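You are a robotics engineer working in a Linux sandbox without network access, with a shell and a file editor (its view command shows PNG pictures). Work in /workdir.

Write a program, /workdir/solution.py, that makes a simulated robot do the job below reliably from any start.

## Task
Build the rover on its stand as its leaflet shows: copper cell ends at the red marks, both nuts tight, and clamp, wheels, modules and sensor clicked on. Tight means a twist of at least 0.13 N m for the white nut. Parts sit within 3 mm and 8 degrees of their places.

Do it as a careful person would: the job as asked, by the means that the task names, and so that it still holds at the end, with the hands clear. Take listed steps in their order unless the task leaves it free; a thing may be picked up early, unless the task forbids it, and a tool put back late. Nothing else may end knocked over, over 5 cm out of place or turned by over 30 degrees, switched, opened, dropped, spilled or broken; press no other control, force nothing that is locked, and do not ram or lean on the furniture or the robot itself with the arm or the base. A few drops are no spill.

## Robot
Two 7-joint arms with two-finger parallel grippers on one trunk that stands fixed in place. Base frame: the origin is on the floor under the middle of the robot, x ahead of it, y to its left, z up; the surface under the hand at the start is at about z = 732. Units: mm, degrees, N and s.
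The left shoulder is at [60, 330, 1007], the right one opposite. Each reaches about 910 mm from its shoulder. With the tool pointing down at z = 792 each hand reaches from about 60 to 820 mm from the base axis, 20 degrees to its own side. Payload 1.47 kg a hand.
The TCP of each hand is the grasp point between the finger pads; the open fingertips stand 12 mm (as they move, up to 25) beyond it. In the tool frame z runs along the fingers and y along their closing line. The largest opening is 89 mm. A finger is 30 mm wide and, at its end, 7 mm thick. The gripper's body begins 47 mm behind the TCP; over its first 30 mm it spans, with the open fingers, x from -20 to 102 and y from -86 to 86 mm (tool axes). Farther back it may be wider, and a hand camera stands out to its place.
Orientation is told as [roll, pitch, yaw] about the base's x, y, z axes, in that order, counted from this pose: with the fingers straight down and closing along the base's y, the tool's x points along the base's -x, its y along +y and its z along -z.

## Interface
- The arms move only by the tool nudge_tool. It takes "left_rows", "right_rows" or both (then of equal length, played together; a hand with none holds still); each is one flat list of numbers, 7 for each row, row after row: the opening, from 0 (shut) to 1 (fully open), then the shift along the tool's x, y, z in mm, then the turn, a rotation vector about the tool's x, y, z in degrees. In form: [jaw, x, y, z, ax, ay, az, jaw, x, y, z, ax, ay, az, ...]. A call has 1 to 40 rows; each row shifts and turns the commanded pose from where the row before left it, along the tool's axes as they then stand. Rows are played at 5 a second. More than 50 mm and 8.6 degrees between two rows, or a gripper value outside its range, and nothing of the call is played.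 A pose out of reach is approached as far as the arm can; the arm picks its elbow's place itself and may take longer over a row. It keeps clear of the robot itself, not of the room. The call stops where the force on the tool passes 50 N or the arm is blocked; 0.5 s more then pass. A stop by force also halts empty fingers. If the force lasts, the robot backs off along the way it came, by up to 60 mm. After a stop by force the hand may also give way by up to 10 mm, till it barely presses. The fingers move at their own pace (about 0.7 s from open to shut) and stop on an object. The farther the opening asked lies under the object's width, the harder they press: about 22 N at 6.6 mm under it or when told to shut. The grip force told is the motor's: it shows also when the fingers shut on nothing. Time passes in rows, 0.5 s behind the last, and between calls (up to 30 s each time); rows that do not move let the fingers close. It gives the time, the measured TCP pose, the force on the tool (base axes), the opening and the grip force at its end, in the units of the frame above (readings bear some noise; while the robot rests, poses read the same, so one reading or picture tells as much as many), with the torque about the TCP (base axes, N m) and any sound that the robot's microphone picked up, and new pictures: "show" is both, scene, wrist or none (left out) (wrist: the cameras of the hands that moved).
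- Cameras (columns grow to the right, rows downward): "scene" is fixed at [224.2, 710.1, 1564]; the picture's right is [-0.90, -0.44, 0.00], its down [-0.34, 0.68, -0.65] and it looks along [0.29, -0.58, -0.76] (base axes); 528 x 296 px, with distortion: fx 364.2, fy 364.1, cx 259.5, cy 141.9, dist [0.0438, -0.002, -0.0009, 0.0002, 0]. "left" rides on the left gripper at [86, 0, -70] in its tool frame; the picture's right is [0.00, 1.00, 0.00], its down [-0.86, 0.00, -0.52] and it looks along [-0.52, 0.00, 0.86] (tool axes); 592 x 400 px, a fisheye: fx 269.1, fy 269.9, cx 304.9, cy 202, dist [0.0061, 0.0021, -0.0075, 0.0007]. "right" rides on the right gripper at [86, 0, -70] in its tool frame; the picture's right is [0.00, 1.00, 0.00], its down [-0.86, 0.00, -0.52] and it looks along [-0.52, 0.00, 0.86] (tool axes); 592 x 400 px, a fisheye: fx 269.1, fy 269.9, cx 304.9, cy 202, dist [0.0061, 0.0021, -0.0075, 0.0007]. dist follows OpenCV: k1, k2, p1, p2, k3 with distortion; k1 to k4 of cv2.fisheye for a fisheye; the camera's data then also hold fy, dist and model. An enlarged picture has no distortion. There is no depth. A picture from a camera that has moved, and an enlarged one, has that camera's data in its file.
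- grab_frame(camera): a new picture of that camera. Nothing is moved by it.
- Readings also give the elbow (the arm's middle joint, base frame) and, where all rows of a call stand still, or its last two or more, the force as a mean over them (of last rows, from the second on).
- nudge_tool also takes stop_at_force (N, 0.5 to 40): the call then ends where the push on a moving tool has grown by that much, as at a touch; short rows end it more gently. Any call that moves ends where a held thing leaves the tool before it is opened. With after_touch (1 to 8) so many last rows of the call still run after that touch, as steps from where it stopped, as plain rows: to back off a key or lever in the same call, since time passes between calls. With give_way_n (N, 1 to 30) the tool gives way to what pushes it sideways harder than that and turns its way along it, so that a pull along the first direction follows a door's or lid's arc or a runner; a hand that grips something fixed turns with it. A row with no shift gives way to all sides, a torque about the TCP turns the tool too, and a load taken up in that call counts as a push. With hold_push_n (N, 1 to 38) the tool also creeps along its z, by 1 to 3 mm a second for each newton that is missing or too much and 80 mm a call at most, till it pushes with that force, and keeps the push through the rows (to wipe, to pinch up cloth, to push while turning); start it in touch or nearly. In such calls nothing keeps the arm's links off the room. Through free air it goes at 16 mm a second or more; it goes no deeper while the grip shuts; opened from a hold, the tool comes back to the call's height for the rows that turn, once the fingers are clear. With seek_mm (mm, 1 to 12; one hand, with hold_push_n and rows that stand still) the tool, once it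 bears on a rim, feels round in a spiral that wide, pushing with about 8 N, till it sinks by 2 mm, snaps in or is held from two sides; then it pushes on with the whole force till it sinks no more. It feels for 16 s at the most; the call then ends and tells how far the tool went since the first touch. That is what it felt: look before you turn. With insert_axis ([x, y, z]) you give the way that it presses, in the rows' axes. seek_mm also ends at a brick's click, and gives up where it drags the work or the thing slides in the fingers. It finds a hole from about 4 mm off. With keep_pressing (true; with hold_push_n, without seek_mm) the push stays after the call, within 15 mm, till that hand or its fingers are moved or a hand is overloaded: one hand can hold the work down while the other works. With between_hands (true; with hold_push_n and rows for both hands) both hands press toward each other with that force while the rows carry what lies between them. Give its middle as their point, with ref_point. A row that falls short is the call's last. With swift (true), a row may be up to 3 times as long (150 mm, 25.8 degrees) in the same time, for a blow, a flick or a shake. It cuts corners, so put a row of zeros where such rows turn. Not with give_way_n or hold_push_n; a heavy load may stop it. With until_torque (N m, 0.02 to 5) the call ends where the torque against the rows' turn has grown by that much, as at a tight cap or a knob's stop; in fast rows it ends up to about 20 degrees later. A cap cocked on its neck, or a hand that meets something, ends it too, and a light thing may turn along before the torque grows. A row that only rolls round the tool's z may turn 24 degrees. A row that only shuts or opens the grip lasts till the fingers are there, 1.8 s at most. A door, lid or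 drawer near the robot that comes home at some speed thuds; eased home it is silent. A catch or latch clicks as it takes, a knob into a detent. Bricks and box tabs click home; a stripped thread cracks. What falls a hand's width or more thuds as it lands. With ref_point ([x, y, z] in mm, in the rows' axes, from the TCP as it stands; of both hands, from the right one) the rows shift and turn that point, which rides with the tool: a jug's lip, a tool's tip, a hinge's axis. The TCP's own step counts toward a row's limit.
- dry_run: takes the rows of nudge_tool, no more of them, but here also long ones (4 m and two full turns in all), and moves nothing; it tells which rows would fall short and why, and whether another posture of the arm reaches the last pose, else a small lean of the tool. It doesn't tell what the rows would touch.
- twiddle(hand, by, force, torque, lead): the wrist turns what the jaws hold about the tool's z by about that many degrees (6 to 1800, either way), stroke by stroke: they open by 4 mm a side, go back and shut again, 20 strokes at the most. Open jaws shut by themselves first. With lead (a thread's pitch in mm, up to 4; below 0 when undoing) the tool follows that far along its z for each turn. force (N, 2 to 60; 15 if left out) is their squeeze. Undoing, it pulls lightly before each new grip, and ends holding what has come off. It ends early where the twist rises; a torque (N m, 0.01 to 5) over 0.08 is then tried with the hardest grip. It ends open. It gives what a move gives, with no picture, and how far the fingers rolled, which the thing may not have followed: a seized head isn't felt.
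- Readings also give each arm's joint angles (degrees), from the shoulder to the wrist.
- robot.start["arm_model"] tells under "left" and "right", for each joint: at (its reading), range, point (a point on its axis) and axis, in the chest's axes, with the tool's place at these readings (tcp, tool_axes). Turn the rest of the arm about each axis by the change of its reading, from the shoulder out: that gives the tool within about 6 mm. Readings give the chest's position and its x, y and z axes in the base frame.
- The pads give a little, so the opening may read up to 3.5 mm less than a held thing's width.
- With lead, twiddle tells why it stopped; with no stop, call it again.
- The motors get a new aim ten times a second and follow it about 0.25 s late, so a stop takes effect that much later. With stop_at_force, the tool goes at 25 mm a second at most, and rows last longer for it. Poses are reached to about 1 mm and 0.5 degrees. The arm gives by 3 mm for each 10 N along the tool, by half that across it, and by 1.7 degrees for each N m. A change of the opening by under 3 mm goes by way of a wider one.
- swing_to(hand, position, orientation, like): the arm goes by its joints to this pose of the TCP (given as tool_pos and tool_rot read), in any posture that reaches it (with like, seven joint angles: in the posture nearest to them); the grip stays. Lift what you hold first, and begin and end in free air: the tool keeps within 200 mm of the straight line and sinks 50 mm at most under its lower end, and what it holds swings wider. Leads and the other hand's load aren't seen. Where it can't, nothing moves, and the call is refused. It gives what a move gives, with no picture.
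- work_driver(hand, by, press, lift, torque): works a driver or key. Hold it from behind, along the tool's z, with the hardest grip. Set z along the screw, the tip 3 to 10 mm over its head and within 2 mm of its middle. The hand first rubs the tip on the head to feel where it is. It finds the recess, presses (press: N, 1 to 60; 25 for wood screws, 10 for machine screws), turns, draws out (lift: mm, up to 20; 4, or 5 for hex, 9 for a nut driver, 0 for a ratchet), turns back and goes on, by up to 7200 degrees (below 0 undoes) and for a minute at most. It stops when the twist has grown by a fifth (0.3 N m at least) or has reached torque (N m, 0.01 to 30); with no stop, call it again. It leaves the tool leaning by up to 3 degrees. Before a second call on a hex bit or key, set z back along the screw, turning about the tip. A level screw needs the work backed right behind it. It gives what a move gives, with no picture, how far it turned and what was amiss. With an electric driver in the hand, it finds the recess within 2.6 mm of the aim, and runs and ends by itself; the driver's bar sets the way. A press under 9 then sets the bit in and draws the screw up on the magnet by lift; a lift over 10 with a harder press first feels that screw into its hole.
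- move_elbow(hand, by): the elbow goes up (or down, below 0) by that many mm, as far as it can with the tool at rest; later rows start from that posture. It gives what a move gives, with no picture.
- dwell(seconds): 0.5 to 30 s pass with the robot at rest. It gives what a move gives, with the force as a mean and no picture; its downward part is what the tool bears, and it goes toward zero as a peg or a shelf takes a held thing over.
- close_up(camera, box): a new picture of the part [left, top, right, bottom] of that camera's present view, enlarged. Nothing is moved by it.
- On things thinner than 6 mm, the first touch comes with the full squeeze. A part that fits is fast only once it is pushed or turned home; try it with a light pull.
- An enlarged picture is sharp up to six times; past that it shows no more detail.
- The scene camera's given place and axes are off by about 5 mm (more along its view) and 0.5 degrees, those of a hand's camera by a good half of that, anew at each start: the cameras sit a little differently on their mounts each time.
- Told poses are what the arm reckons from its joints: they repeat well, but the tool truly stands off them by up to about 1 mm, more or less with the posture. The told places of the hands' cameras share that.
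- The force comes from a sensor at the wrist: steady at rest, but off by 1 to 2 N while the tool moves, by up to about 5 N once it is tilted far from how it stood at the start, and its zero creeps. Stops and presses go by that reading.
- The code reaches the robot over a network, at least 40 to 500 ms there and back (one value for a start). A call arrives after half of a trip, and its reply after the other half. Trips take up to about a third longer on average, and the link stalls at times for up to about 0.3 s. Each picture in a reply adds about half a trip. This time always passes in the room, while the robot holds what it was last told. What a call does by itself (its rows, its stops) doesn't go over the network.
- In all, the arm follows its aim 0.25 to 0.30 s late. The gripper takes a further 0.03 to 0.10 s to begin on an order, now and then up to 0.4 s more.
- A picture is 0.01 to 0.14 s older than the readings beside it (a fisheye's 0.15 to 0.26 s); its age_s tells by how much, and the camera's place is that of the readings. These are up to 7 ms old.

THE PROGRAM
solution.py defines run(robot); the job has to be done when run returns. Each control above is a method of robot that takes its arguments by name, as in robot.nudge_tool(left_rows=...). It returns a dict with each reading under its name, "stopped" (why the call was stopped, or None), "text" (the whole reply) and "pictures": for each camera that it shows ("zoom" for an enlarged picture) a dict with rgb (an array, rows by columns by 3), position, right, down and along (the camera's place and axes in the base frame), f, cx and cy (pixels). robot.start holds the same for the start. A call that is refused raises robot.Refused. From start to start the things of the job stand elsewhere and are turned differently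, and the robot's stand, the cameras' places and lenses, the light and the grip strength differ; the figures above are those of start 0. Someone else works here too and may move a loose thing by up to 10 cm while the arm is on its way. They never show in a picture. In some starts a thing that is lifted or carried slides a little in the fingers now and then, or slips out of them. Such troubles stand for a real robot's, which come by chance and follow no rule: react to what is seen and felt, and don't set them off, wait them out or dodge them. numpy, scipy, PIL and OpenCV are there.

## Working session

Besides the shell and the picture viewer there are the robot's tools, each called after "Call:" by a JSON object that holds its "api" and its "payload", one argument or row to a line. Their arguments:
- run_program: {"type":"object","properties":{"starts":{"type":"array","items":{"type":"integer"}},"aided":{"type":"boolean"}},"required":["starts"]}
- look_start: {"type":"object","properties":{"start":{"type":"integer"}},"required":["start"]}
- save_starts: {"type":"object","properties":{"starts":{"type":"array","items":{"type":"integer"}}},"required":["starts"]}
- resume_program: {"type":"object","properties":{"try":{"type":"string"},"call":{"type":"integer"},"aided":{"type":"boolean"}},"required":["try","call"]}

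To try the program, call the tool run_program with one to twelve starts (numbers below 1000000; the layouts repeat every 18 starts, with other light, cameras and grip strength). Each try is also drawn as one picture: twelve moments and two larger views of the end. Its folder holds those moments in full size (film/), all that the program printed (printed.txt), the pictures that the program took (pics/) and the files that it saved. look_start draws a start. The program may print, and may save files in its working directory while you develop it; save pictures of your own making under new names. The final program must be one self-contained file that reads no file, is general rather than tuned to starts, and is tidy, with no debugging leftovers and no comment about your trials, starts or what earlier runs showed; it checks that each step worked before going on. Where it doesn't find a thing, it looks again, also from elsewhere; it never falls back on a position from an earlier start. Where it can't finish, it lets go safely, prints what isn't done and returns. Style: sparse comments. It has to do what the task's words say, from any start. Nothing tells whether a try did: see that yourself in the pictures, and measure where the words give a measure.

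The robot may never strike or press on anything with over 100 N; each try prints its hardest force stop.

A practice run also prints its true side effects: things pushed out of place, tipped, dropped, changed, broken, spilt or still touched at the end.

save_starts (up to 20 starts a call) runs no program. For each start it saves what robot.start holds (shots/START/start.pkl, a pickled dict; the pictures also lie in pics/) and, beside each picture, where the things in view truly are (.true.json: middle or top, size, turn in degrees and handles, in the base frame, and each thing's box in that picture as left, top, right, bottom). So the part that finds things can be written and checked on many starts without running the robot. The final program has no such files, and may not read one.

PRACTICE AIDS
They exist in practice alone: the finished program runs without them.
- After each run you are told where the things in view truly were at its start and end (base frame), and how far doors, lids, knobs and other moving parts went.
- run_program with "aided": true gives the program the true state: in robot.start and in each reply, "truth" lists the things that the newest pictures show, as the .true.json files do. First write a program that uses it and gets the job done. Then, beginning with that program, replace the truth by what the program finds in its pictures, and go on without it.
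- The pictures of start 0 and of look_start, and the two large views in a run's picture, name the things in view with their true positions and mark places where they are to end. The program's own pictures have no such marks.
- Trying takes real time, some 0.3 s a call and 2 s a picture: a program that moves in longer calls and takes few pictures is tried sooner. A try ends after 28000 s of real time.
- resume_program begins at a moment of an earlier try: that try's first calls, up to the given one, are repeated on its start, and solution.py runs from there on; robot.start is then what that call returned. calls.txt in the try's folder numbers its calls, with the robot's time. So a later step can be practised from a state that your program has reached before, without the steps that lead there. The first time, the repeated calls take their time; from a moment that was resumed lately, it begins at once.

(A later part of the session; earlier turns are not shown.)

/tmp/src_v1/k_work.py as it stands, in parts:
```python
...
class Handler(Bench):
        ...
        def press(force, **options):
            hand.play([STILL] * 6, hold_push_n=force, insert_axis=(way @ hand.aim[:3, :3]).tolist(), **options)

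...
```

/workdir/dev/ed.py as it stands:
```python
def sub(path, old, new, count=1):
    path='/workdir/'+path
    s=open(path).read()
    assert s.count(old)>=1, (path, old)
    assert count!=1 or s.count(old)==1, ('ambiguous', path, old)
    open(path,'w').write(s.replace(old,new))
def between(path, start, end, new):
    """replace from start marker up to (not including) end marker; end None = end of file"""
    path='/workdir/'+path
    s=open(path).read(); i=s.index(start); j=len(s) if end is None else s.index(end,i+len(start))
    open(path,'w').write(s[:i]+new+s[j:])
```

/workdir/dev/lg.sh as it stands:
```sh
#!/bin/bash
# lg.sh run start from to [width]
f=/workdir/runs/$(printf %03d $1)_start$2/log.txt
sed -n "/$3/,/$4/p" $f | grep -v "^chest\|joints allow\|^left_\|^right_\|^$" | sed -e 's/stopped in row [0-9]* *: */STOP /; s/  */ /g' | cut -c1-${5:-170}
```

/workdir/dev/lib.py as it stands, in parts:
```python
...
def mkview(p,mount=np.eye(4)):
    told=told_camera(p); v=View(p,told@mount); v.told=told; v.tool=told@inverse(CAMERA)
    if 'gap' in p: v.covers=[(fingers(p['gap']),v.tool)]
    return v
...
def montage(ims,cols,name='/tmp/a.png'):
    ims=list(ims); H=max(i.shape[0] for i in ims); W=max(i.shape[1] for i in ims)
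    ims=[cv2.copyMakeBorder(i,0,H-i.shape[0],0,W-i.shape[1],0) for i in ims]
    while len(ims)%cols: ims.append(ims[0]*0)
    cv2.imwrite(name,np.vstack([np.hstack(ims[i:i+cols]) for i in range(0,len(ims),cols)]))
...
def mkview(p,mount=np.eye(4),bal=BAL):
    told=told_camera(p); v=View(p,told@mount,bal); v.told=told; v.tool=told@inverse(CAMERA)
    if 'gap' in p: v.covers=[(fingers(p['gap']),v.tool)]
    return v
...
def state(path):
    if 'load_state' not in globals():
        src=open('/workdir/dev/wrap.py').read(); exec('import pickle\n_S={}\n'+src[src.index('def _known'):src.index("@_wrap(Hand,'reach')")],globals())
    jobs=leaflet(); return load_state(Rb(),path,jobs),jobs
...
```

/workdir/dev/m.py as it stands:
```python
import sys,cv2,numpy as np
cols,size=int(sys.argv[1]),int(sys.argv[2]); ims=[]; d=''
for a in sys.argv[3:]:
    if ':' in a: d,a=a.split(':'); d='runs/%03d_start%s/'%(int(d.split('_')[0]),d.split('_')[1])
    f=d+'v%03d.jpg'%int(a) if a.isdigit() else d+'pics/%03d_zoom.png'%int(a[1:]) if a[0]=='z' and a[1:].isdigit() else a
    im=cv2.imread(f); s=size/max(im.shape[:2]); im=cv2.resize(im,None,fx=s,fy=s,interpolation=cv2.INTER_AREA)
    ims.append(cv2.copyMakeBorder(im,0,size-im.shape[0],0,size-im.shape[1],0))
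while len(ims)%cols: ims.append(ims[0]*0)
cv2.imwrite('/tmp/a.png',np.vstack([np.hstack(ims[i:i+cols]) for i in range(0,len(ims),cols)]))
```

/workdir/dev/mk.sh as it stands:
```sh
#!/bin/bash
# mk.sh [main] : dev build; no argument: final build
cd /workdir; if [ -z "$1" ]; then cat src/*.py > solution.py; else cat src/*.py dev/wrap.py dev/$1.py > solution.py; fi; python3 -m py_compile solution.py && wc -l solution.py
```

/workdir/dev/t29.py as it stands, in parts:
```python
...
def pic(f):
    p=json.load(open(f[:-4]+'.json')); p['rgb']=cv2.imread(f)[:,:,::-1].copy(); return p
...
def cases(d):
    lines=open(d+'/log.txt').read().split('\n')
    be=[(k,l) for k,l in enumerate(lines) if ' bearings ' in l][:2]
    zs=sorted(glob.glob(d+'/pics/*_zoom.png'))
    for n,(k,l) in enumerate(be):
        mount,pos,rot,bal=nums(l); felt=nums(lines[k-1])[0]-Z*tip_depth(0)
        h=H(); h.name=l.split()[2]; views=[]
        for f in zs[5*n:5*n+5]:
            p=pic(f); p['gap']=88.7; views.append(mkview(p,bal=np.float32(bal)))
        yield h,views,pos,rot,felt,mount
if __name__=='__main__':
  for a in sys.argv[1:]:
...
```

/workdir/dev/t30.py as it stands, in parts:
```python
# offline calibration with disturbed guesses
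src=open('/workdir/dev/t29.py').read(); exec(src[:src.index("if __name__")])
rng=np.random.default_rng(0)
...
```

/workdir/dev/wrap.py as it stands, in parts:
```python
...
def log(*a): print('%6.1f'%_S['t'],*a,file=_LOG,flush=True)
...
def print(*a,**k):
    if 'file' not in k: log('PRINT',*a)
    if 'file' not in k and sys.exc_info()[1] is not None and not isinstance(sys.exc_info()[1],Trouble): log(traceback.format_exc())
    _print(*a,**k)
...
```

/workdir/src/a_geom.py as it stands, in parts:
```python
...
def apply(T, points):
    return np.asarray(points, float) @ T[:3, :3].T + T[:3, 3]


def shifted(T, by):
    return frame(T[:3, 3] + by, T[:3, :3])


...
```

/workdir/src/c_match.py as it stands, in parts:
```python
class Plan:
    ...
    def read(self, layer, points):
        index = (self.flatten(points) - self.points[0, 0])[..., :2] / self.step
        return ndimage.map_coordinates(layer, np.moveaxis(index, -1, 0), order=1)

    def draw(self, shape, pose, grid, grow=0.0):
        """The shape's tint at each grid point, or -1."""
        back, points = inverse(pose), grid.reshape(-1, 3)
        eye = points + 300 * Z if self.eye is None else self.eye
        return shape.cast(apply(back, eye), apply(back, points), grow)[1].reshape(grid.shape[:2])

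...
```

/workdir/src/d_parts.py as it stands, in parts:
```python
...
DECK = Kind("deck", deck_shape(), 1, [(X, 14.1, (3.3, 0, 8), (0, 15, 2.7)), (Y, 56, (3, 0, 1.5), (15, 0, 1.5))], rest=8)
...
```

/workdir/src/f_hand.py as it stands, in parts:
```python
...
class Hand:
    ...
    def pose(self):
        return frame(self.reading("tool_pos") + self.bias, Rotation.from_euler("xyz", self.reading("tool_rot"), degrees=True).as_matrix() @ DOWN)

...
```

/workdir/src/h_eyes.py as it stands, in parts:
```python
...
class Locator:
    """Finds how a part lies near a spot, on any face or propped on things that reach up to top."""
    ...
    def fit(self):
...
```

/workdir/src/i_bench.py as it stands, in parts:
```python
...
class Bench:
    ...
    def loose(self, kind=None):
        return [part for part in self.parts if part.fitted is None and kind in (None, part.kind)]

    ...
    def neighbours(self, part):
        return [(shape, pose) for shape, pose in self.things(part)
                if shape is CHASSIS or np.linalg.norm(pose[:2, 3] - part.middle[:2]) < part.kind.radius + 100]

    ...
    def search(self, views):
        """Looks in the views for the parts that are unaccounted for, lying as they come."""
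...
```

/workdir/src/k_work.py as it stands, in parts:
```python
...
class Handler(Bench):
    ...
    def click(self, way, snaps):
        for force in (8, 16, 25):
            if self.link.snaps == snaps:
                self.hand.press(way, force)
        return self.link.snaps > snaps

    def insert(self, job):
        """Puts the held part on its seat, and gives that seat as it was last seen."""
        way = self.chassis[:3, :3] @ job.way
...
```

```bash
cd /workdir; for s in 54 55 57 58 60 63 64 67 69; do echo == $s; dev/lg.sh 20 $s "===== controller" "===== sensor" 230 | grep "PICK\|picked\|held\|lined\|stop_=5\|hold_\|PUSHED\|base" | cut -c7-; done
```

```text
== 54
 PICK #446 controller right cost 0.0 w 36 open 49 lean 0 
 #450 nudge stop_=5 [ 634.4 -138.5 761. ] F [0.1 0.4 0.1] gap 48.6 | 
 picked gap 36.1 force 24.9
 held [-0.17 -0.09 -0.15 0.01 1.41 0.08] [0.65, 0.65] v116
 base [-0.01 1.26 0.04 -0. -0. 0.08] play [ 0.3 -0.89 0.18] [0.68] v117
 lined [-0.67 -0.2 0.66 -0.05 -0.09 0.19] 3 goal [502.38 61.33 824.57]
 #458 nudge stop_=5 [501.5 62.3 821. ] F [-0.1 0.3 1.1] gap 36.1 | STOP asked
 #459 nudge hold_=9 seek_=3 [502.1 59.4 814.8] F [0.4 0.8 0.6] gap 36.1 | the right tool went since the first touch: [0.3, -2.8, -5.7] / heard: snap / STOP it sank and bears again, or is held from two sides
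 PUSHED [ 1.83 0.67 -0.76 0.21 0.05 0. ]
== 55
 PICK #411 controller right cost 0.0 w 36 open 49 lean 0 
 #415 nudge stop_=5 [ 675.2 -224.1 760.4] F [-0.2 0.2 -0.3] gap 48.9 | 
 picked gap 36.0 force 25.5
 held [-1.3 0.35 1.02 -0.49 5.07 0.5 ] [0.74, 0.74] v106
 base [ 0.49 -0.73 0.14 -0. 0. 0.02] play [-0.04 -0.94 0.17] [0.63] v107
 lined [ 1.02 0.09 0.2 0.15 0.28 -0.26] 3 goal [601.87 -92.35 822.6 ]
 #423 nudge stop_=5 [600.8 -92.3 818.6] F [ 0.4 0. -0.2] gap 36.0 | STOP asked
 #424 nudge hold_=9 seek_=3 [600.5 -92.3 814.4] F [-0.3 -0.7 0. ] gap 36.0 | the right tool went since the first touch: [-0.5, 0.0, -3.5] / heard: snap / STOP it sank and bears again, or is held from two sides
 PUSHED [ 0.44 -0.53 1.2 0.38 0.04 -0.05]
== 57
 PICK #449 controller right cost 0.4 w 36 open 49 lean 0 
 #453 nudge stop_=5 [ 494.8 -230.5 760.5] F [ 0.3 -0.6 -0.5] gap 48.3 | 
 picked gap 36.0 force 23.8
 held [ 0.61 0.2 -0.05 0.69 0.06 -0.7 ] [0.71, 0.72] v120
 base [-0.25 0.19 -0.13 0. 0. -0.05] play [ 0.18 -0.65 0.42] [0.73] v121
 lined [-0.23 0.05 -0.19 0.22 0.2 0.18] 1 goal [502.65 -40.93 823.61]
 #459 nudge stop_=5 [502.5 -41.9 819. ] F [-1. -2.8 0.7] gap 36.0 | STOP asked
 #460 nudge hold_=9 seek_=3 [502.2 -42. 814.9] F [ 0.2 -1.7 0.3] gap 36.0 | the right tool went since the first touch: [-0.1, 0.0, -3.7] / heard: snap / STOP it sank and bears again, or is held from two sides
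 PUSHED [ 1.65 -0.07 -0.01 0.4 -0.02 -0.98]
== 58
 PICK #445 controller right cost 0.0 w 36 open 49 lean 0 
 #449 nudge stop_=5 [ 641.9 -170.4 760.1] F [-0.2 -0.7 -0.4] gap 48.4 | 
 picked gap 36.0 force 25.6
 held [-0.09 -0.01 0.39 0.03 0.95 -0.07] [0.83, 0.83] v114
 base [ 0.21 -0.15 -0.11 0. 0. -0.36] play [-0.13 -0.78 0.45] [0.77] v115
 lined [ 0.23 0.1 0.95 0.09 -0.22 -0.32] 1 goal [500.07 10.35 823.3 ]
 #455 nudge stop_=5 [500.5 10.6 819.5] F [ 0.6 -1. -0.9] gap 36.0 | STOP asked
 #456 nudge hold_=9 seek_=3 [500.4 10.7 814.1] F [-0.2 -1.2 0.2] gap 36.0 | the right tool went since the first touch: [-0.1, 0.0, -4.8] / heard: snap / STOP it sank and bears again, or is held from two sides
 PUSHED [ 0.42 -0.23 -0.35 0.08 -0.19 0.71]
== 60
 PICK #446 controller right cost 0.0 w 36 open 49 lean 0 
 #450 nudge stop_=5 [ 610.2 -226.4 760.8] F [-0.2 -0.2 0.9] gap 48.6 | 
 picked gap 36.0 force 25.6
 held [-0.62 -0.02 0.72 0.43 3.51 -0.62] [0.83, 0.83] v116
 base [ 0.15 0.77 0.08 0. -0. -0.03] play [ 0.49 -0.07 0.37] [0.73] v117
 lined [-0.09 0.36 -0.04 -0.17 -0.03 -0.1 ] 3 goal [501.87 -41.15 823.26]
 #458 nudge stop_=5 [501. -41.5 819.6] F [ 0.7 -0.1 0.7] gap 36.0 | STOP asked
 #459 nudge hold_=9 seek_=3 [500.7 -41.8 814.3] F [-0.4 -0.6 1.8] gap 36.0 | the right tool went since the first touch: [-0.4, -0.5, -4.5] / heard: snap / STOP it sank and bears again, or is held from two sides
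 PUSHED [ 0.86 -0.02 0.04 0.07 0.27 0.79]
== 63
 PICK #439 controller right cost 1.2 w 36 open 49 lean 0 
 #443 nudge stop_=5 [ 502.6 -203.8 760.3] F [0.2 0.5 0.6] gap 48.8 | 
 picked gap 36.0 force 24.9
 held [-0.65 0.06 -0.72 0.08 1.68 0.05] [0.75, 0.75] v115
 base [-0.16 0.3 -0.13 -0. -0. 0.07] play [-0.16 -1.07 0.7 ] [0.77] v116
 lined [ 0.07 0. -0.21 0.29 -0.24 0.22] 1 goal [502.33 8.76 824.03]
 #449 nudge stop_=5 [502.5 8.5 819.6] F [0.7 0.5 0.5] gap 36.0 | STOP asked
 #450 nudge hold_=9 seek_=3 [502.4 8.6 814.3] F [0.3 0.2 1.3] gap 36.0 | the right tool went since the first touch: [-0.2, 0.0, -4.7] / heard: snap / STOP it sank and bears again, or is held from two sides
 PUSHED [ 0.61 0.53 -0.79 0.06 -0.29 0.17]
== 64
 PICK #432 controller right cost 2.5 w 36 open 49 lean 0 
 #436 nudge stop_=5 [ 626.9 -256.5 761.3] F [-1.5 0.2 -1.8] gap 49.5 | 
 picked gap 36.1 force 26.3
 held [-0.22 -0.19 -0.06 0.01 1.31 0.01] [0.7, 0.7] v114
 base [ 0.2 0.14 -0.03 0. -0. -0.02] play [-0.26 -0.42 0.68] [0.63] v115
 lined [ 0.33 -0.3 0.78 0.05 -0.13 0.05] 2 goal [551.01 -38.6 824.49]
 #443 nudge stop_=5 [551.6 -40.1 819.6] F [-1.1 0.7 -2.4] gap 36.1 | STOP asked
 #444 nudge hold_=9 seek_=3 [551.3 -40. 815.5] F [-1.6 0.3 -2.3] gap 36.1 | the right tool went since the first touch: [-0.4, -0.1, -3.3] / heard: snap / STOP it sank and bears again, or is held from two sides
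 PUSHED [ 0.61 0.45 -0.28 0.06 0.05 1.05]
== 67
 PICK #450 controller right cost 0.0 w 36 open 49 lean 0 
 #454 nudge stop_=5 [ 569.3 -184.6 759.8] F [ 0. 0.8 -0.6] gap 48.8 | 
 picked gap 36.0 force 24.3
 held [-0.45 0.09 0.28 0.11 1.93 0.08] [0.8, 0.8] v113
 base [ 0.11 -0.29 0.06 0. 0. -0. ] play [-0.39 -1.1 0.95] [0.71] v114
 lined [-0.33 -0.18 0.32 0. -0.2 0.03] 2 goal [500.69 -93.09 823.1 ]
 #461 nudge stop_=5 [501.3 -93.2 821.5] F [ 0.7 -1.2 -0.2] gap 36.0 | STOP asked
 #462 nudge hold_=9 seek_=3 [500.7 -93.7 813.9] F [ 0. -0.1 0.9] gap 36.0 | the right tool went since the first touch: [-0.6, -0.4, -5.2] / heard: snap / STOP it sank and bears again, or is held from two sides
 PUSHED [ 1.42 -0.58 -0.22 0.31 0.69 0.15]
== 69
 PICK #447 controller right cost 1.5 w 36 open 49 lean 0 
 #451 nudge stop_=5 [ 740.9 -182.5 759.9] F [-0.6 0.3 0.1] gap 48.8 | 
 picked gap 35.9 force 25.7
 held [-1.39 0.08 0.66 0.11 3.55 0.22] [0.77, 0.78] v112
 base [ 0.22 0.41 -0.02 -0. 0. -0.03] play [ 0.04 -0.45 0.99] [0.7] v113
 lined [-0.39 -0.07 -0.06 -0.03 -0. 0.33] 1 goal [652.13 11.07 822.5 ]
 #457 nudge stop_=5 [651.6 10.9 818.7] F [-0.3 0.6 0.3] gap 35.9 | STOP asked
 #458 nudge hold_=9 seek_=3 [651.4 10.7 814.5] F [-0.5 0.2 0. ] gap 35.9 | the right tool went since the first touch: [-0.3, -0.3, -3.9] / heard: snap / STOP it sank and bears again, or is held from two sides
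 PUSHED [-0.19 -0.27 0.86 0.4 0.13 -0.4 ]
```

```bash
cd /workdir; cat > dev/bias.py <<'E'
import sys,re,glob,numpy as np,collections
np.set_printoptions(precision=2,suppress=True,linewidth=170)
R=collections.defaultdict(list)
for r in sys.argv[1:]:
  for f in glob.glob('/workdir/runs/%03d_start*/log.txt'%int(r)):
    job='';seek=0;hand=''
    for l in open(f):
        m=re.search(r'===== (.*) #',l)
        if m: job=m[1]
        if 'PICK' in l: hand=l.split()[4]; seek=0
        if 'seek_' in l: seek=1
        if ' held [' in l: held=[float(a) for a in re.search(r'\[(.*?)\]',l)[1].split()]
        if 'PUSHED' in l: R[job].append([float(a) for a in re.search(r'\[(.*?)\]',l)[1].split()]+[seek]+held)
for j,v in R.items():
    v=np.array(v); print('%-12s'%j,len(v),'seek %.2f'%v[:,6].mean(),'mean',np.median(v[:,:6],0),'sd',v[:,:3].std(0),'held',np.median(v[:,7:],0))
E
python3 dev/bias.py 17 18 20; python3 dev/m.py 3 560 20_55:106 107 20_57:120 121 20_69:112 113
```

```text
left motor   22 seek 0.00 mean [ 0.38  0.6  -0.51  0.03  0.14 -0.02] sd [0.23 0.24 0.27] held [-0.1  -0.07 -0.05 -0.01 -0.03  0.05]
holder       21 seek 0.19 mean [ 0.18  0.44 -0.22  0.04 -0.24  0.05] sd [0.52 0.51 0.23] held [ 0.04 -0.03 -0.22 -0.08  0.14  0.  ]
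cell 1       20 seek 0.15 mean [ 0.08 -0.07 -0.22 -0.07 -0.04 -0.1 ] sd [0.73 0.61 0.51] held [-0.32 -0.43  0.24 -0.05  0.    0.12]
deck         20 seek 0.00 mean [ 0.17  0.69  0.07  0.07  0.04 -0.01] sd [0.61 0.29 0.55] held [-0.22  0.39  0.28 -0.08 -0.19 -0.12]
rear nut     20 seek 0.00 mean [ 0.29 -0.11  4.8  -0.01 -0.03  0.01] sd [0.39 0.28 0.38] held [ 0.   -0.08  0.12 -0.05  0.31  0.  ]
driver       20 seek 0.15 mean [-0.48  0.04  0.17 -0.02 -0.15 -0.02] sd [0.33 0.32 0.69] held [-0.21  0.01  0.03  0.01  0.82 -0.06]
sensor       19 seek 0.37 mean [-0.2   0.16  0.05  0.05  0.11  0.02] sd [0.45 0.32 0.46] held [-0.02  0.   -0.29  0.04  0.06 -0.02]
right motor  19 seek 0.05 mean [ 0.34  0.72 -0.46  0.07  0.13  0.09] sd [0.39 0.41 0.31] held [-0.3  -0.21 -0.11 -0.3   0.12 -0.03]
clamp        19 seek 0.47 mean [ 0.12 -0.01  0.28 -0.14  0.1   0.07] sd [0.27 0.32 0.4 ] held [ 0.16 -0.07  0.35 -0.04 -0.14 -0.05]
left wheel   18 seek 0.06 mean [-0.92 -3.66  0.89  0.65 -0.03  0.38] sd [0.27 0.76 0.6 ] held [ 0.53 -0.01 -0.67  0.   -0.5   0.02]
right wheel  18 seek 0.06 mean [-0.4   3.75  0.1  -0.38  0.26 -0.43] sd [0.46 0.55 0.46] held [-0.07 -0.19 -0.95  0.   -0.56  0.27]
cell 2       18 seek 0.22 mean [-0.08 -0.06  0.43 -0.08 -0.02  0.21] sd [0.46 0.79 0.45] held [-0.25 -0.27  0.42  0.07  0.    0.01]
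cell 3       18 seek 0.22 mean [ 0.06  0.43  0.33 -0.04 -0.07 -0.15] sd [0.61 0.74 0.73] held [-0.32 -0.3   0.36 -0.15  0.    0.16]
cell 4       17 seek 0.12 mean [ 0.1  -0.24  0.86  0.07  0.06 -0.02] sd [0.98 0.52 0.44] held [-0.38 -0.38  0.37  0.01  0.   -0.01]
front nut    21 seek 0.10 mean [-0.06 -0.29  4.67  0.07  0.03  0.08] sd [0.41 0.28 0.42] held [-0.07 -0.06  0.32  0.05  0.32  0.  ]
controller   17 seek 1.00 mean [ 0.58 -0.02  0.04  0.22  0.05  0.17] sd [0.79 0.58 0.77] held [-0.22 -0.01  0.11  0.04  1.49  0.05]
```

View /tmp/a.png

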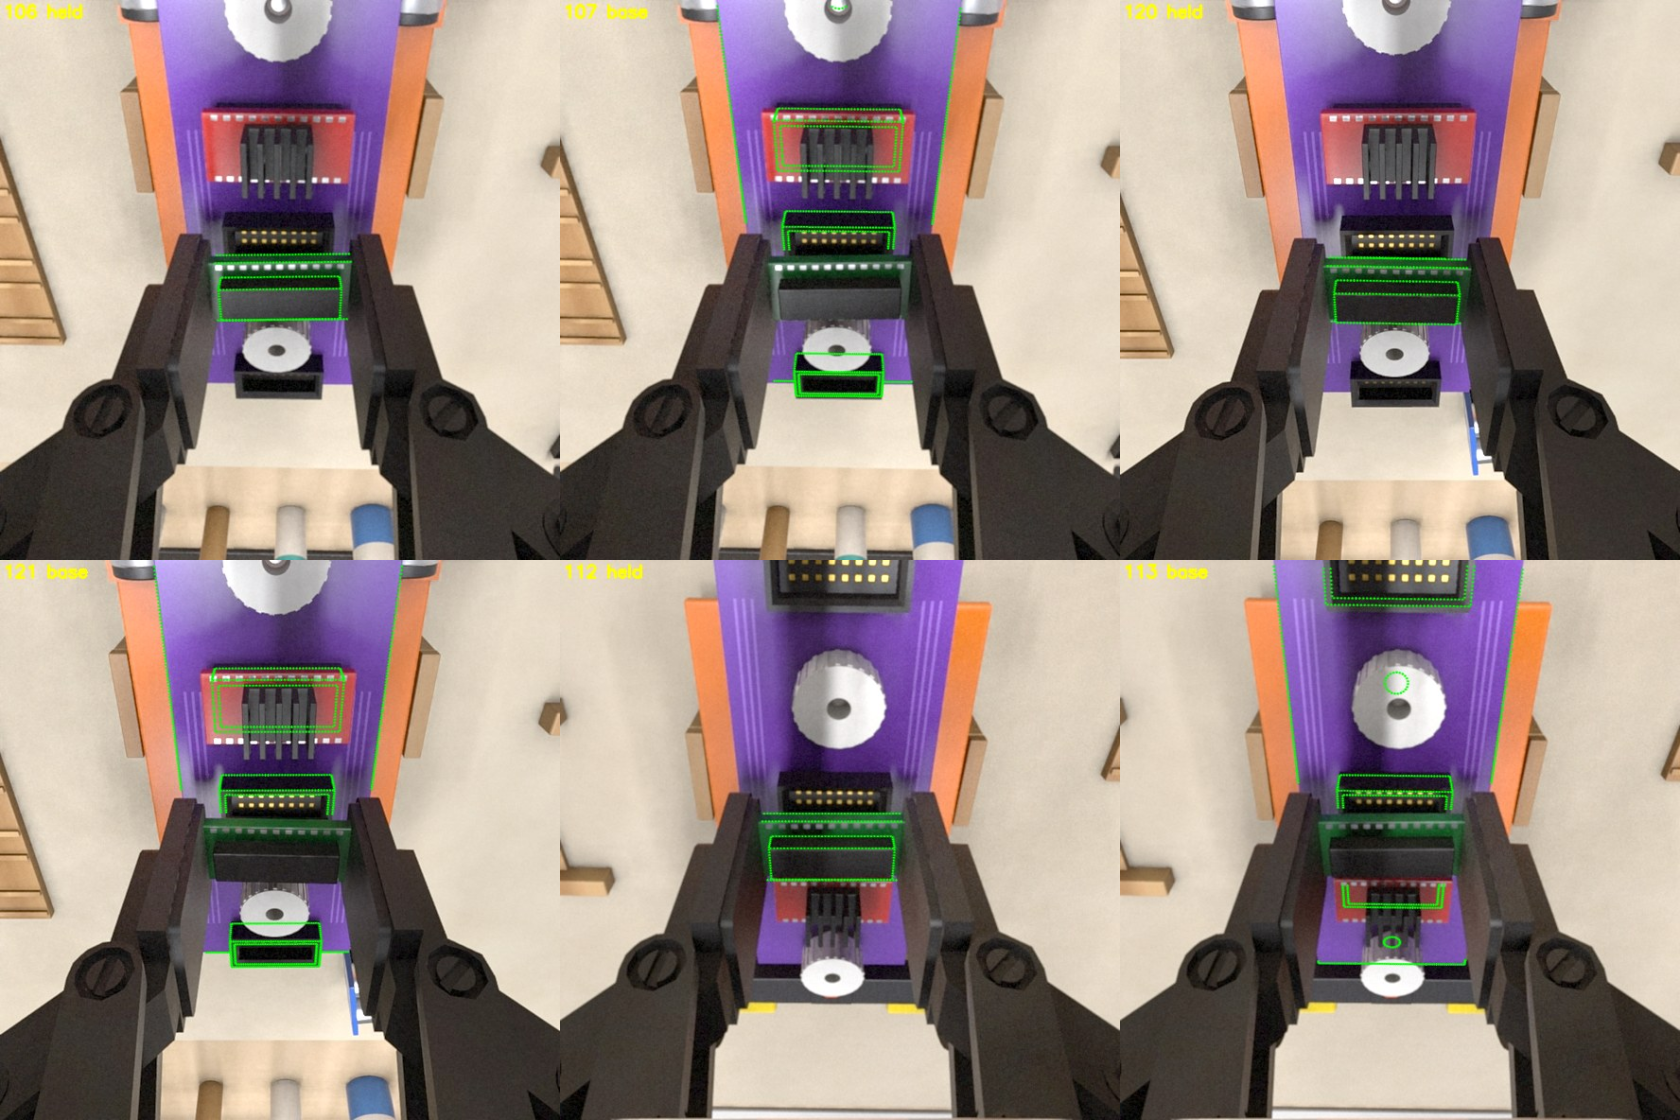

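```bash
cd /workdir; python3 - <<'E'
exec(open('dev/ed.py').read())
sub('src/k_work.py','''            if self.link.snaps == snaps:
                self.hand.press(way, force)
        return self.link.snaps > snaps
''','''            self.hand.press(way, force)
            if self.link.snaps > snaps:
                return True
        return False
''')
E
ls runs/020_start57/film; dev/lg.sh 20 57 "===== left wheel" "===== holder" 230
```

```text
00_0s.png
01_36s.png
02_77s.png
03_136s.png
04_215s.png
05_303s.png
06_385s.png
07_531s.png
08_726s.png
09_955s.png
10_1122s.png
11_1250s.png
 321.5 ===== left wheel #155 cpu 65 rss 338
 328.7 inspect wheel [461.77 215.94 740.31] up [-0. 0. 1.] moved [0.8 0.1] [0.84, 0.85] v032
 328.7 PICK #157 wheel left cost 4.5 w 56 open 69 lean -30 ('to', 60, array([600., 193., 760.]))
 332.4 confirm [-0.05 -0.39 0.01 0.05 -0.02 0. ] [0.88, 0.85, 0.89] v033
 336.0 #161 nudge stop_=5 [462. 216.2 760.8] F [ 0.2 -0.1 0.2] gap 68.7 | 
 339.1 picked gap 55.2 force 21.2
 347.6 held [ 0.28 -0.1 -0.28 0.1 0. -0.05] [0.8, 0.81] v034
 350.9 #167 nudge stop_=3 [601.3 221.8 760.4] F [0.4 0.2 0.1] gap 55.2 | 
 365.6 inspect wheel [600.99 200.92 760.25] up [ 1. -0. -0.] moved [0.6 0.4] [0.73, 0.73] v035
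 365.6 PICK #172 wheel left cost 0.0 w 56 open 69 lean 0 
 368.7 confirm [ 0.17 -0.08 -0.28 0.02 -0.11 -0. ] [0.68, 0.66, 0.69] v036
 372.8 #176 nudge stop_=5 [602.7 207.2 774.7] F [ 0.2 -0.3 0.1] gap 68.7 | 
 376.2 picked gap 54.3 force 24.4
 380.5 held [ 0.32 -0.23 -0.05 -0. -0.38 -0.01] [0.81, 0.81] v037
 380.5 base [ 0. -0.65 0.1 -0. -0. 0.15] play [ 0.54 -0.72 -0.77] [0.69] v038
 382.0 lined [-0.33 -0.27 0.18 0.02 0.19 0.01] 1 goal [576.07 70.05 784.24]
 384.6 #182 nudge stop_=5 [568.7 71.1 784.7] F [1.4 1.9 1.7] gap 54.0 | STOP asked
 388.4 #183 nudge hold_=9 seek_=3 [559.5 72.1 786.6] F [2.2 0. 0.6] gap 54.0 | the left tool went since the first touch: [-8.5, 1.1, 0.9] / heard: snap / STOP it sank and bears again, or is held from two sides
 388.4 PUSHED [-1.57 -4.3 3.18 1.6 -0.3 1.59]
 391.3 ===== right wheel #185 cpu 71 rss 338
 394.8 inspect cell [384.12 -29.71 747.13] up [0. 0.01 1. ] moved [4.7 4.9] [0.87, 0.87] v039
 399.5 inspect holder [394.53 62.17 739.45] up [0. 0. 1.] moved [0.4 0.1] [0.78, 0.78] v040
 399.5 PICK #189 holder left cost 2.4 w 73 open 86 lean 0 ('to', 0, array([540., 201., 732.]))
 403.0 confirm [ 0.18 -0.02 0. 0.01 -0.01 -0.03] [0.84, 0.8, 0.83] v041
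 406.6 #193 nudge stop_=5 [395.6 62.9 754.6] F [ 0.5 -0.3 0.1] gap 86.1 | 
 409.6 picked gap 72.3 force 20.9
 414.6 held [ 0.12 -0.17 -2.92 -0.02 0.47 -0.06] [0.59, 0.72] v042
 418.0 #199 nudge stop_=3 [541.3 201. 757.6] F [ 0.5 -0.4 0.7] gap 72.3 | 
 434.7 IDENTIFY True holder [540.27 200.19 739.83] up [-0. 0. 1.] top 732.3 q 0.69 8s truth None v045
 449.3 inspect wheel [342.42 245.16 740.35] up [-0. -0. 1.] moved [2.5 0. ] [0.84, 0.87] v046
 449.3 PICK #209 wheel left cost 6.2 w 56 open 69 lean -30 ('to', 60, array([396., 214., 760.]))
 453.3 confirm [-0.7 -0.34 0.03 -0.04 0.01 0. ] [0.85, 0.78, 0.85] v047
 456.9 #213 nudge stop_=5 [342.7 245.7 760.9] F [0.4 0. 0.4] gap 69.6 | 
 460.0 picked gap 54.9 force 20.8
 464.7 held [ 0.07 -0.23 -0.03 0.03 0.06 -0.02] [0.8, 0.8] v048
 468.0 #219 nudge stop_=3 [411.6 238.1 759.7] F [ 0.7 -0.4 -0.3] gap 54.9 | 
 474.9 inspect wheel [400.8 219.77 760.26] up [ 1. -0. -0.] moved [0.7 0.1] [0.62, 0.64] v049
 474.9 PICK #223 wheel left cost 0.7 w 56 open 69 lean 0 
 478.1 confirm [-0.08 0.03 0.24 -0.06 0.14 -0. ] [0.59, 0.6, 0.61] v050
 482.2 #227 nudge stop_=5 [408. 222.8 773.9] F [ 0.7 -0.2 -0.2] gap 68.7 | 
 485.1 picked gap 56.1 force 22.4
 490.2 held [-0.33 -0.25 -1.24 -0. -0.52 0.38] [0.41, 0.45] v051
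 490.2 base [ 0.46 -0.66 0.03 -0. -0. 1.53] play [ 0.99 -1.39 0.76] [0.64] v052
 491.4 lined [-1.06 0.11 0.48 -0.18 -0.26 -0.14] 1 goal [423.91 70.36 785.04]
 494.2 #233 nudge stop_=5 [437.9 71.5 784.4] F [ 0.3 -0.3 0. ] gap 56.1 | 
 496.1 #234 nudge hold_=8 [441.6 71.1 784.7] F [-8.4 2.2 6.2] gap 56.1 | heard: snap
 496.1 PUSHED [-0.45 4.07 -0.04 -0.36 0.29 -0.37]
 501.1 ===== holder #237 cpu 86 rss 338
```

View /workdir/runs/020_start57/film.png

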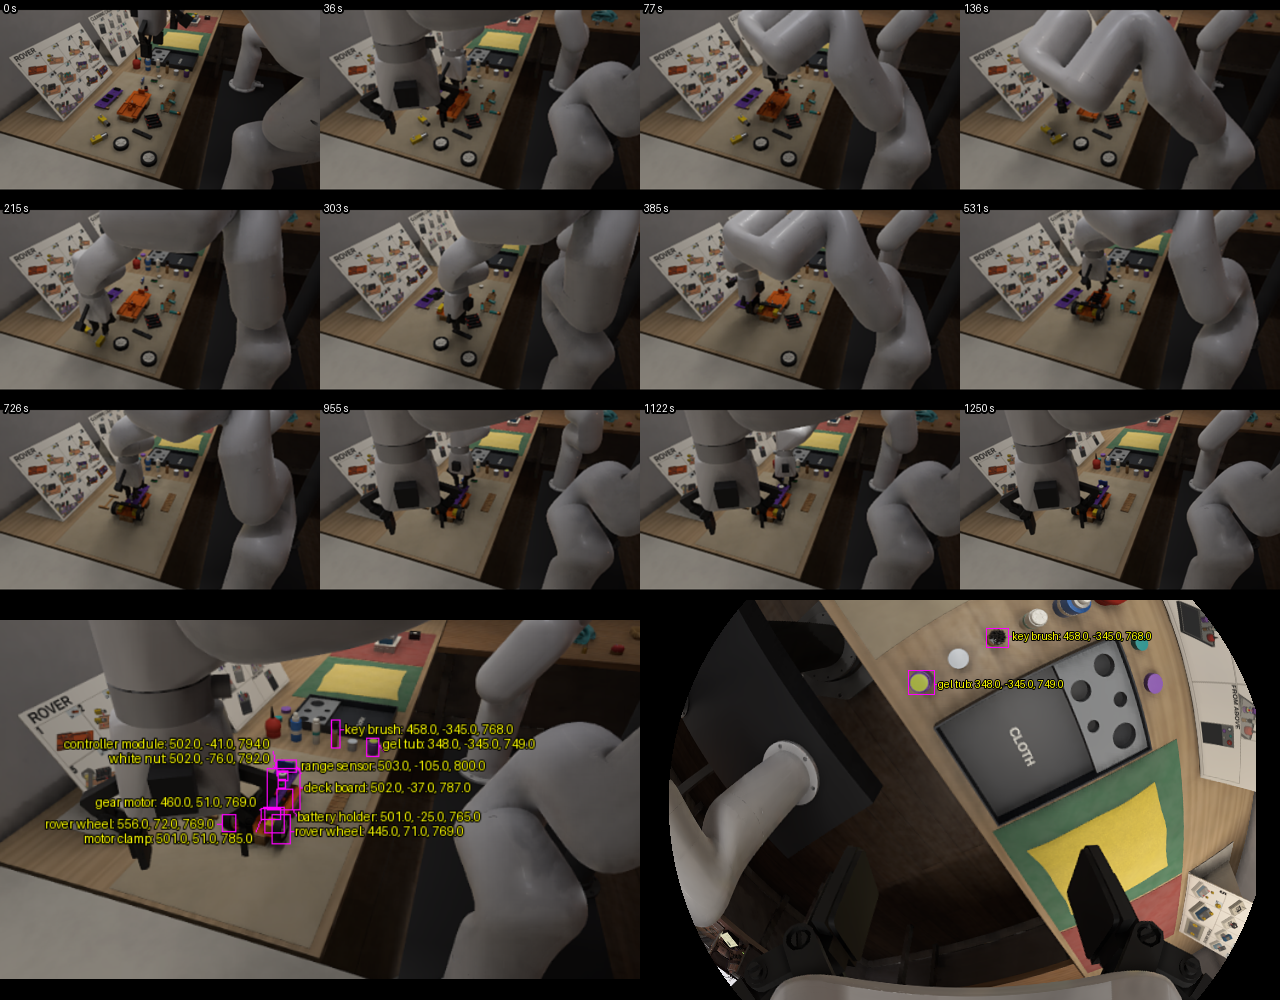

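```bash
cd /workdir; cat > dev/t32.py <<'E'
src=open('/workdir/dev/t29.py').read(); exec(src[:src.index("if __name__")])
d='/workdir/runs/020_start59'
b,jobs=state(d+'/state_139.gz'); b.hand=h=b.hands[1]
views=[]
for f in sorted(glob.glob(d+'/pics/*_zoom.png'))[-3:]:
    p=pic(f); p['gap']=88.7; views.append(mkview(p,h.mount,h.balance)); print(f,views[-1].eye)
part=b.loose(DECK)[0]; part.pose=shifted(part.pose,np.array([603,125,737.])-part.middle)
t=time.time(); L_=Locator(DECK,part.middle,views,b.neighbours(part),b.floor,b.floor+12); fit=L_.fit(); print(time.time()-t,fit.quality,apply(fit.pose,DECK.middle),fit.pose[2,:3])
import resource; print(resource.getrusage(0).ru_maxrss//1000)
montage([draw(v,[(DECK.shape,fit.pose)],size=500) for v in views],3)
E
python3 dev/t32.py
```

```text
/workdir/runs/020_start59/pics/190_zoom.png [628.52 -12.73 894.31]
/workdir/runs/020_start59/pics/193_zoom.png [642.45 186.43 940.84]
/workdir/runs/020_start59/pics/195_zoom.png [471.62 200.93 895.33]
21.185302019119263 0.6438531695230986 [599.06 130.8  737.63] [-0. -0.  1.]
226
```

View /tmp/a.png

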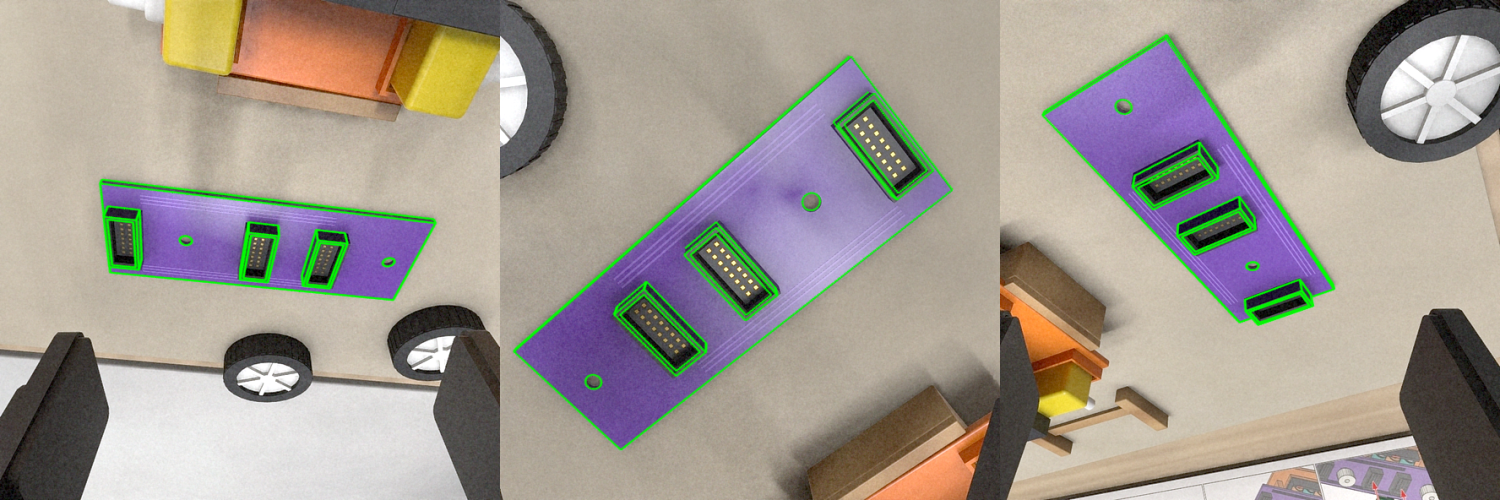

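```bash
cd /workdir; dev/mk.sh; python3 -m pyflakes solution.py 2>&1 | head; python3 - <<'E'
import ast,collections,re
s=open('/workdir/solution.py').read(); t=ast.parse(s)
words=collections.Counter(re.findall(r'\w+',s))
for n in ast.walk(t):
    if isinstance(n,(ast.FunctionDef,ast.ClassDef)) and words[n.name]<2: print('unused',n.name)
    if isinstance(n,ast.Name) and isinstance(n.ctx,ast.Store) and words[n.id]<2: print('once',n.id,n.lineno)
    if isinstance(n,ast.Attribute) and isinstance(n.ctx,ast.Store) and len(re.findall(r'\.'+n.attr+r'\b',s))<2: print('attr',n.attr,n.lineno)
    if isinstance(n,ast.FunctionDef):
        used={x.id for x in ast.walk(n) if isinstance(x,ast.Name) and isinstance(x.ctx,ast.Load)}
        for a in n.args.args:
            if a.arg not in used: print('arg',n.name,a.arg)
        for x in ast.walk(n):
            if isinstance(x,ast.Name) and isinstance(x.ctx,ast.Store) and x.id not in used and x.id!='_': print('local',n.name,x.id)
L=s.split('\n')
for w in (120,130,140,150): print(w,sum(len(l)>w for l in L))
E
```

```text
2224 solution.py
python3.13: No module named pyflakes
arg rest_pose self
arg rough_chassis self
arg accept self
arg hover self
120 98
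130 49
140 20
150 9
```

```bash
cd /workdir; awk 'length>130{print FILENAME":"FNR": "$0}' src/*.py; python3 -c "import black" ; python3 -c "import yapf"; python3 -c "import autopep8"; which ruff
```

```text
src/a_geom.py:100:         grid = np.stack(np.meshgrid(*[np.linspace(a, b, int((b - a) / spacing + 0.8) + 1) for a, b in zip(lo, hi)]), -1).reshape(-1, 3)
src/b_view.py:27:         out[tint] = ramp(depth, 0.6 * least, 1.2 * least) * ramp(np.abs((hue - middle + 180) % 360 - 180), 1.8 * spread, 0.7 * spread)
src/c_edge.py:53:     grid = np.stack(np.meshgrid(*[np.linspace(-2.5, 2.5, 2 * int(r / pitch + 0.7) + 1) * (r > 0.3 * pitch) for r in reach]), -1).reshape(-1, 3)
src/c_edge.py:84:                     rows.append(np.column_stack([edge_motion(points, normals, self.pose, np.eye(6)), gap, trust, trust / width ** 2]))
src/c_match.py:44:         layers = [self.tints[t] for t in tints] + [(1 - self.tints[[t for t in tints if t > STEEL]].max(0)) * (0.6 + 0.4 * self.tints[TABLE])]
src/c_match.py:47:             reach = np.minimum(np.abs(self.flatten(apply(pose, corners)) - self.centre).max(0), self.points[-1, -1] - self.centre)[:2]
src/c_match.py:53:             yield np.exp(sum(share * np.log(0.03 + np.maximum(cv2.filter2D(layer, -1, np.float32(mask / mask.sum()), borderType=cv2.BORDER_CONSTANT), 0))
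src/d_parts.py:14:     shape.box(both(96.4), both(30), (-STAND, -1.2), TABLE, edges=False).box((7, 45), both(51.5), (-STAND, -1.2), TABLE, edges=False)
src/d_parts.py:35:     return Shape().box(both(7.9), both(41.9), both(4.35), DARK).outline(both(3.2), both(3.2), 4.35).outline(both(3.2), both(3.2), -4.35)
src/d_parts.py:48:     return Shape().rod(1, (0, -8.1, 0), 7.08, 33.7, TEAL).rod(1, (0, 16.2, 0), 7.08, 14.9, COPPER).rod(1, (0, 24.3, 0), 2.5, 1.3, STEEL)
src/d_parts.py:154: MOTOR = Kind("motor", motor_shape(), 2, [(X, 64, (0, 0, 9), (0, 7, 7)), (Y, 22, (-4, 0, 9), (10, 0, 8)), (Z, 18, (4, 0, 9), (8, 9, 0))], tips=15)
src/d_parts.py:160: SENSOR = Kind("sensor", sensor_shape(), 1, [(Y, 44, (-4, 0, 17), (1.5, 0, 10)), (Y, 42.5, (2, 0, 17.85), (4, 0, 1)), (X, 11.7, (0.5, 0, 18), (0, 15, 7))])
src/d_parts.py:161: CLAMP = Kind("clamp", clamp_shape(), 1, [(X, 16, (0, 0, 0), (0, 42, 4.5)), (Y, 84, (0, 0, 0), (8, 0, 4.5)), (Z, 9, (0, 0, 0), (8, 42, 0))], flips=(X, Y, Z))
src/d_parts.py:199:                 self.grips.append((frame(axes=turn(Z * roll)) @ inverse(seat) @ tool, width, handicap + abs(lean) / 20 + abs(roll) / 30))
src/d_parts.py:206:         jobs.append(Job(name + " motor", MOTOR, seat, [((-48, side * 33, 9), 0, 18, leaning, 0), ((-51, side * 33, 8.5), 90, 64, level, 1)], 6))
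src/d_parts.py:210:         jobs.append(Job(name + " wheel", WHEEL, seat, [((-71, side * 62, 4), 90, 55.9, level, 0)], 10, way=-side * Y, clicks=True))
src/d_parts.py:212:     cells = [Job(f"cell {k + 1}", CELL, frame((x, 0, 11)), [((x, 0, 12.5), 0, 50, level, 0)], 10.6, holder, drop=3.1) for k, x in enumerate(SLOTS)]
src/f_hand.py:67:         return frame(self.reading("tool_pos") + self.bias, Rotation.from_euler("xyz", self.reading("tool_rot"), degrees=True).as_matrix() @ DOWN)
src/f_hand.py:78:             cost += 1.5 * (np.linalg.norm((poses - setback)[:, :3, 3], axis=1) < 50) * (np.abs(poses - setback)[:, :3, :3].max((1, 2)) < 0.2)
src/f_hand.py:131:         self.link.call("swing_to", hand=self.name, position=goal[:3, 3].tolist(), orientation=angles.tolist(), like=self.arm.solve(goal)[0][0].tolist())
src/f_hand.py:135:         """Poses from start to goal, turning the way round that the wrist allows, and more upright or drawn in on the way if need be."""
src/f_hand.py:147:                           turn(Z * (yaw + s * by)) @ turn((tilt + s * (end_tilt - tilt)) * (1 - righting * np.sin(np.pi * s))) @ DOWN)
src/h_eyes.py:23:                  np.linalg.cholesky(np.linalg.inv(np.linalg.inv(fit.information + 1e-6 * np.eye(6)) + np.diag([0.09] * 3 + [0.004] * 3))).T)
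src/h_eyes.py:31:                                   + [x[:6] / (3, 3, 5, 0.4, 0.4, 0.4), apply(inverse(chassis), felt)[2:] / 0.15, np.degrees(chassis[:2, 2]) / 0.12])
src/h_eyes.py:42:     ring = apply(chassis, np.stack(np.broadcast_arrays(np.outer([120, 130, 140, 150], np.cos(a)), np.outer([75, 85, 95, 105], np.sin(a)), -STAND), -1))
src/h_eyes.py:110:     return [found[k] for k in np.argsort(-scores) if scores[k] >= max(scores[k - 1], scores[(k + 1) % len(scores)], 0.8 * scores.max())][:3]
src/h_eyes.py:166:             scores *= plan.read(next(plan.scores(kind.shape, [pose])), plan.flatten(middle + shifts) - plan.flatten(middle) + plan.centre)
src/h_eyes.py:221:             fits = sorted(((score, self.refine(pose, *stages)) for score, pose in starts if score > least), key=lambda pair: -pair[1].quality)
src/h_eyes.py:237:     rings = apply(pose, np.stack(np.broadcast_arrays(np.outer(radii, np.cos(a)), np.outer(radii, np.sin(a)), 16.0 * (sight > 0)), -1))
src/i_bench.py:92:         poses = np.array([sighting(target, yaw + offset, lean, distance + more) for offset, lean, more in zip(offsets, leans, farther)])
src/i_bench.py:113:                 first = shape.cast(apply(back, np.repeat(eyes, len(corners), 0)), apply(back, np.tile(corners, (len(eyes), 1))))[0]
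src/i_bench.py:222:             for score, pose in spot_kind(plan, kind, self.floor + kind.rest, missing, plan.seen * self.likelihood(kind, plan.points)) if missing else ():
src/i_bench.py:265:         scores *= self.likelihood(kind, points) * ~ndimage.binary_dilation(self.room.heights > 0, iterations=4) / np.maximum(count, 1)
src/j_plan.py:54:     return [(frame(tips[k] - axes[:, 2] * tip_depth(width), axes), cost[k]) for k in sorted(picks, key=cost.__getitem__) if cost[k] < cost[best] + 1.5]
src/j_plan.py:85:         options = [(pose @ twin, grip, width, handicap + cramped) for (grip, width, handicap), cramped in zip(job.grips, self.seat_costs(job))
src/j_plan.py:89:         picks, puts = np.array([(start @ grip, self.bench.seat_of(job) @ grip) for start, grip, _, _ in options]).transpose(1, 0, 2, 3)
src/j_plan.py:114:                 groups = {0: [start for group in groups.values() for start in group if abs(start[2, :3] @ closing) - start[2, :3] @ up < level + 0.05]}
src/j_plan.py:127:                     leaning = (abs(lean) + abs(end_lean)) / 40 + sum(0.3 * (abs(a - 15) > 47) for a in (lean, end_lean)) + 3 * abs(now @ closing)
src/j_plan.py:128:                     options += [(c + leaning, start, best[2], pinch[1], o) for c, o, start in zip(*best[:2], group) if np.isfinite(c)]
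src/j_plan.py:140:             bases = np.array([self.kind.resting(turn(Z * yaw) @ onto(up, Z), Z * self.bench.room.floor) for yaw in range(0, 360, 30)])
src/j_plan.py:145:         cost = cramped + (np.maximum(self.spots[:, 0] - 600, 0) / 150 + np.linalg.norm(self.spots[:, :2] - near[:2], axis=1) / 500)[:, None]
src/j_plan.py:150:         return np.array([shifted(base, self.spots[k] * (1, 1, 0)) for k in keep for base in bases]).reshape(-1, 4, 4), cost[keep].ravel()
src/j_plan.py:170:         ranked = sorted((option for grasp in grasps for option in self.laying(grasp, *places, tries)), key=lambda grasp: grasp.cost)
src/j_plan.py:187:             blocked = around.gaps([shifted(part.pose, way * by + 3 * Z) for by in (6, 14, 22, 30)], self.kind.points, around.tight)[0] < 0
src/k_work.py:44:         poses, further = (np.array([shifted(part.pose, shift + unit(shift) * more + 4 * Z) for shift in shifts]) for more in (0, 3))
src/k_work.py:45:         cost = (np.linalg.norm(shifts, axis=1) + 200 * (roof.gaps(poses, points, roof.tight)[0] < -12) + 60 * (beside.gaps(further, points, beside.tight)[0] < 0)
src/k_work.py:203:         return part.kind is job.kind is NUT and part.pose[2, 2] > 0.98 and np.hypot(*offset[:2]) < 2.5 and -2 < offset[2] < THREAD + 2
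src/l_build.py:14:         grasps = (planner.moving(part.pose, up) for up in sorted(part.kind.ups, key=lambda up: part.kind.tilt(up, part.pose[2, :3])))
src/l_build.py:32:         gaps = {other: min(spacing(other, job.kind, pose) + 99 * (pose is other.pose) for pose in places) for other in self.loose()}Traceback (most recent call last):
  File "<string>", line 1, in <module>
    import black
ModuleNotFoundError: No module named 'black'
Traceback (most recent call last):
  File "<string>", line 1, in <module>
    import yapf
ModuleNotFoundError: No module named 'yapf'
Traceback (most recent call last):
  File "<string>", line 1, in <module>
    import autopep8
ModuleNotFoundError: No module named 'autopep8'
which: no ruff in (/usr/local/sbin:/usr/local/bin:/usr/sbin:/usr/bin:/sbin:/bin)
```

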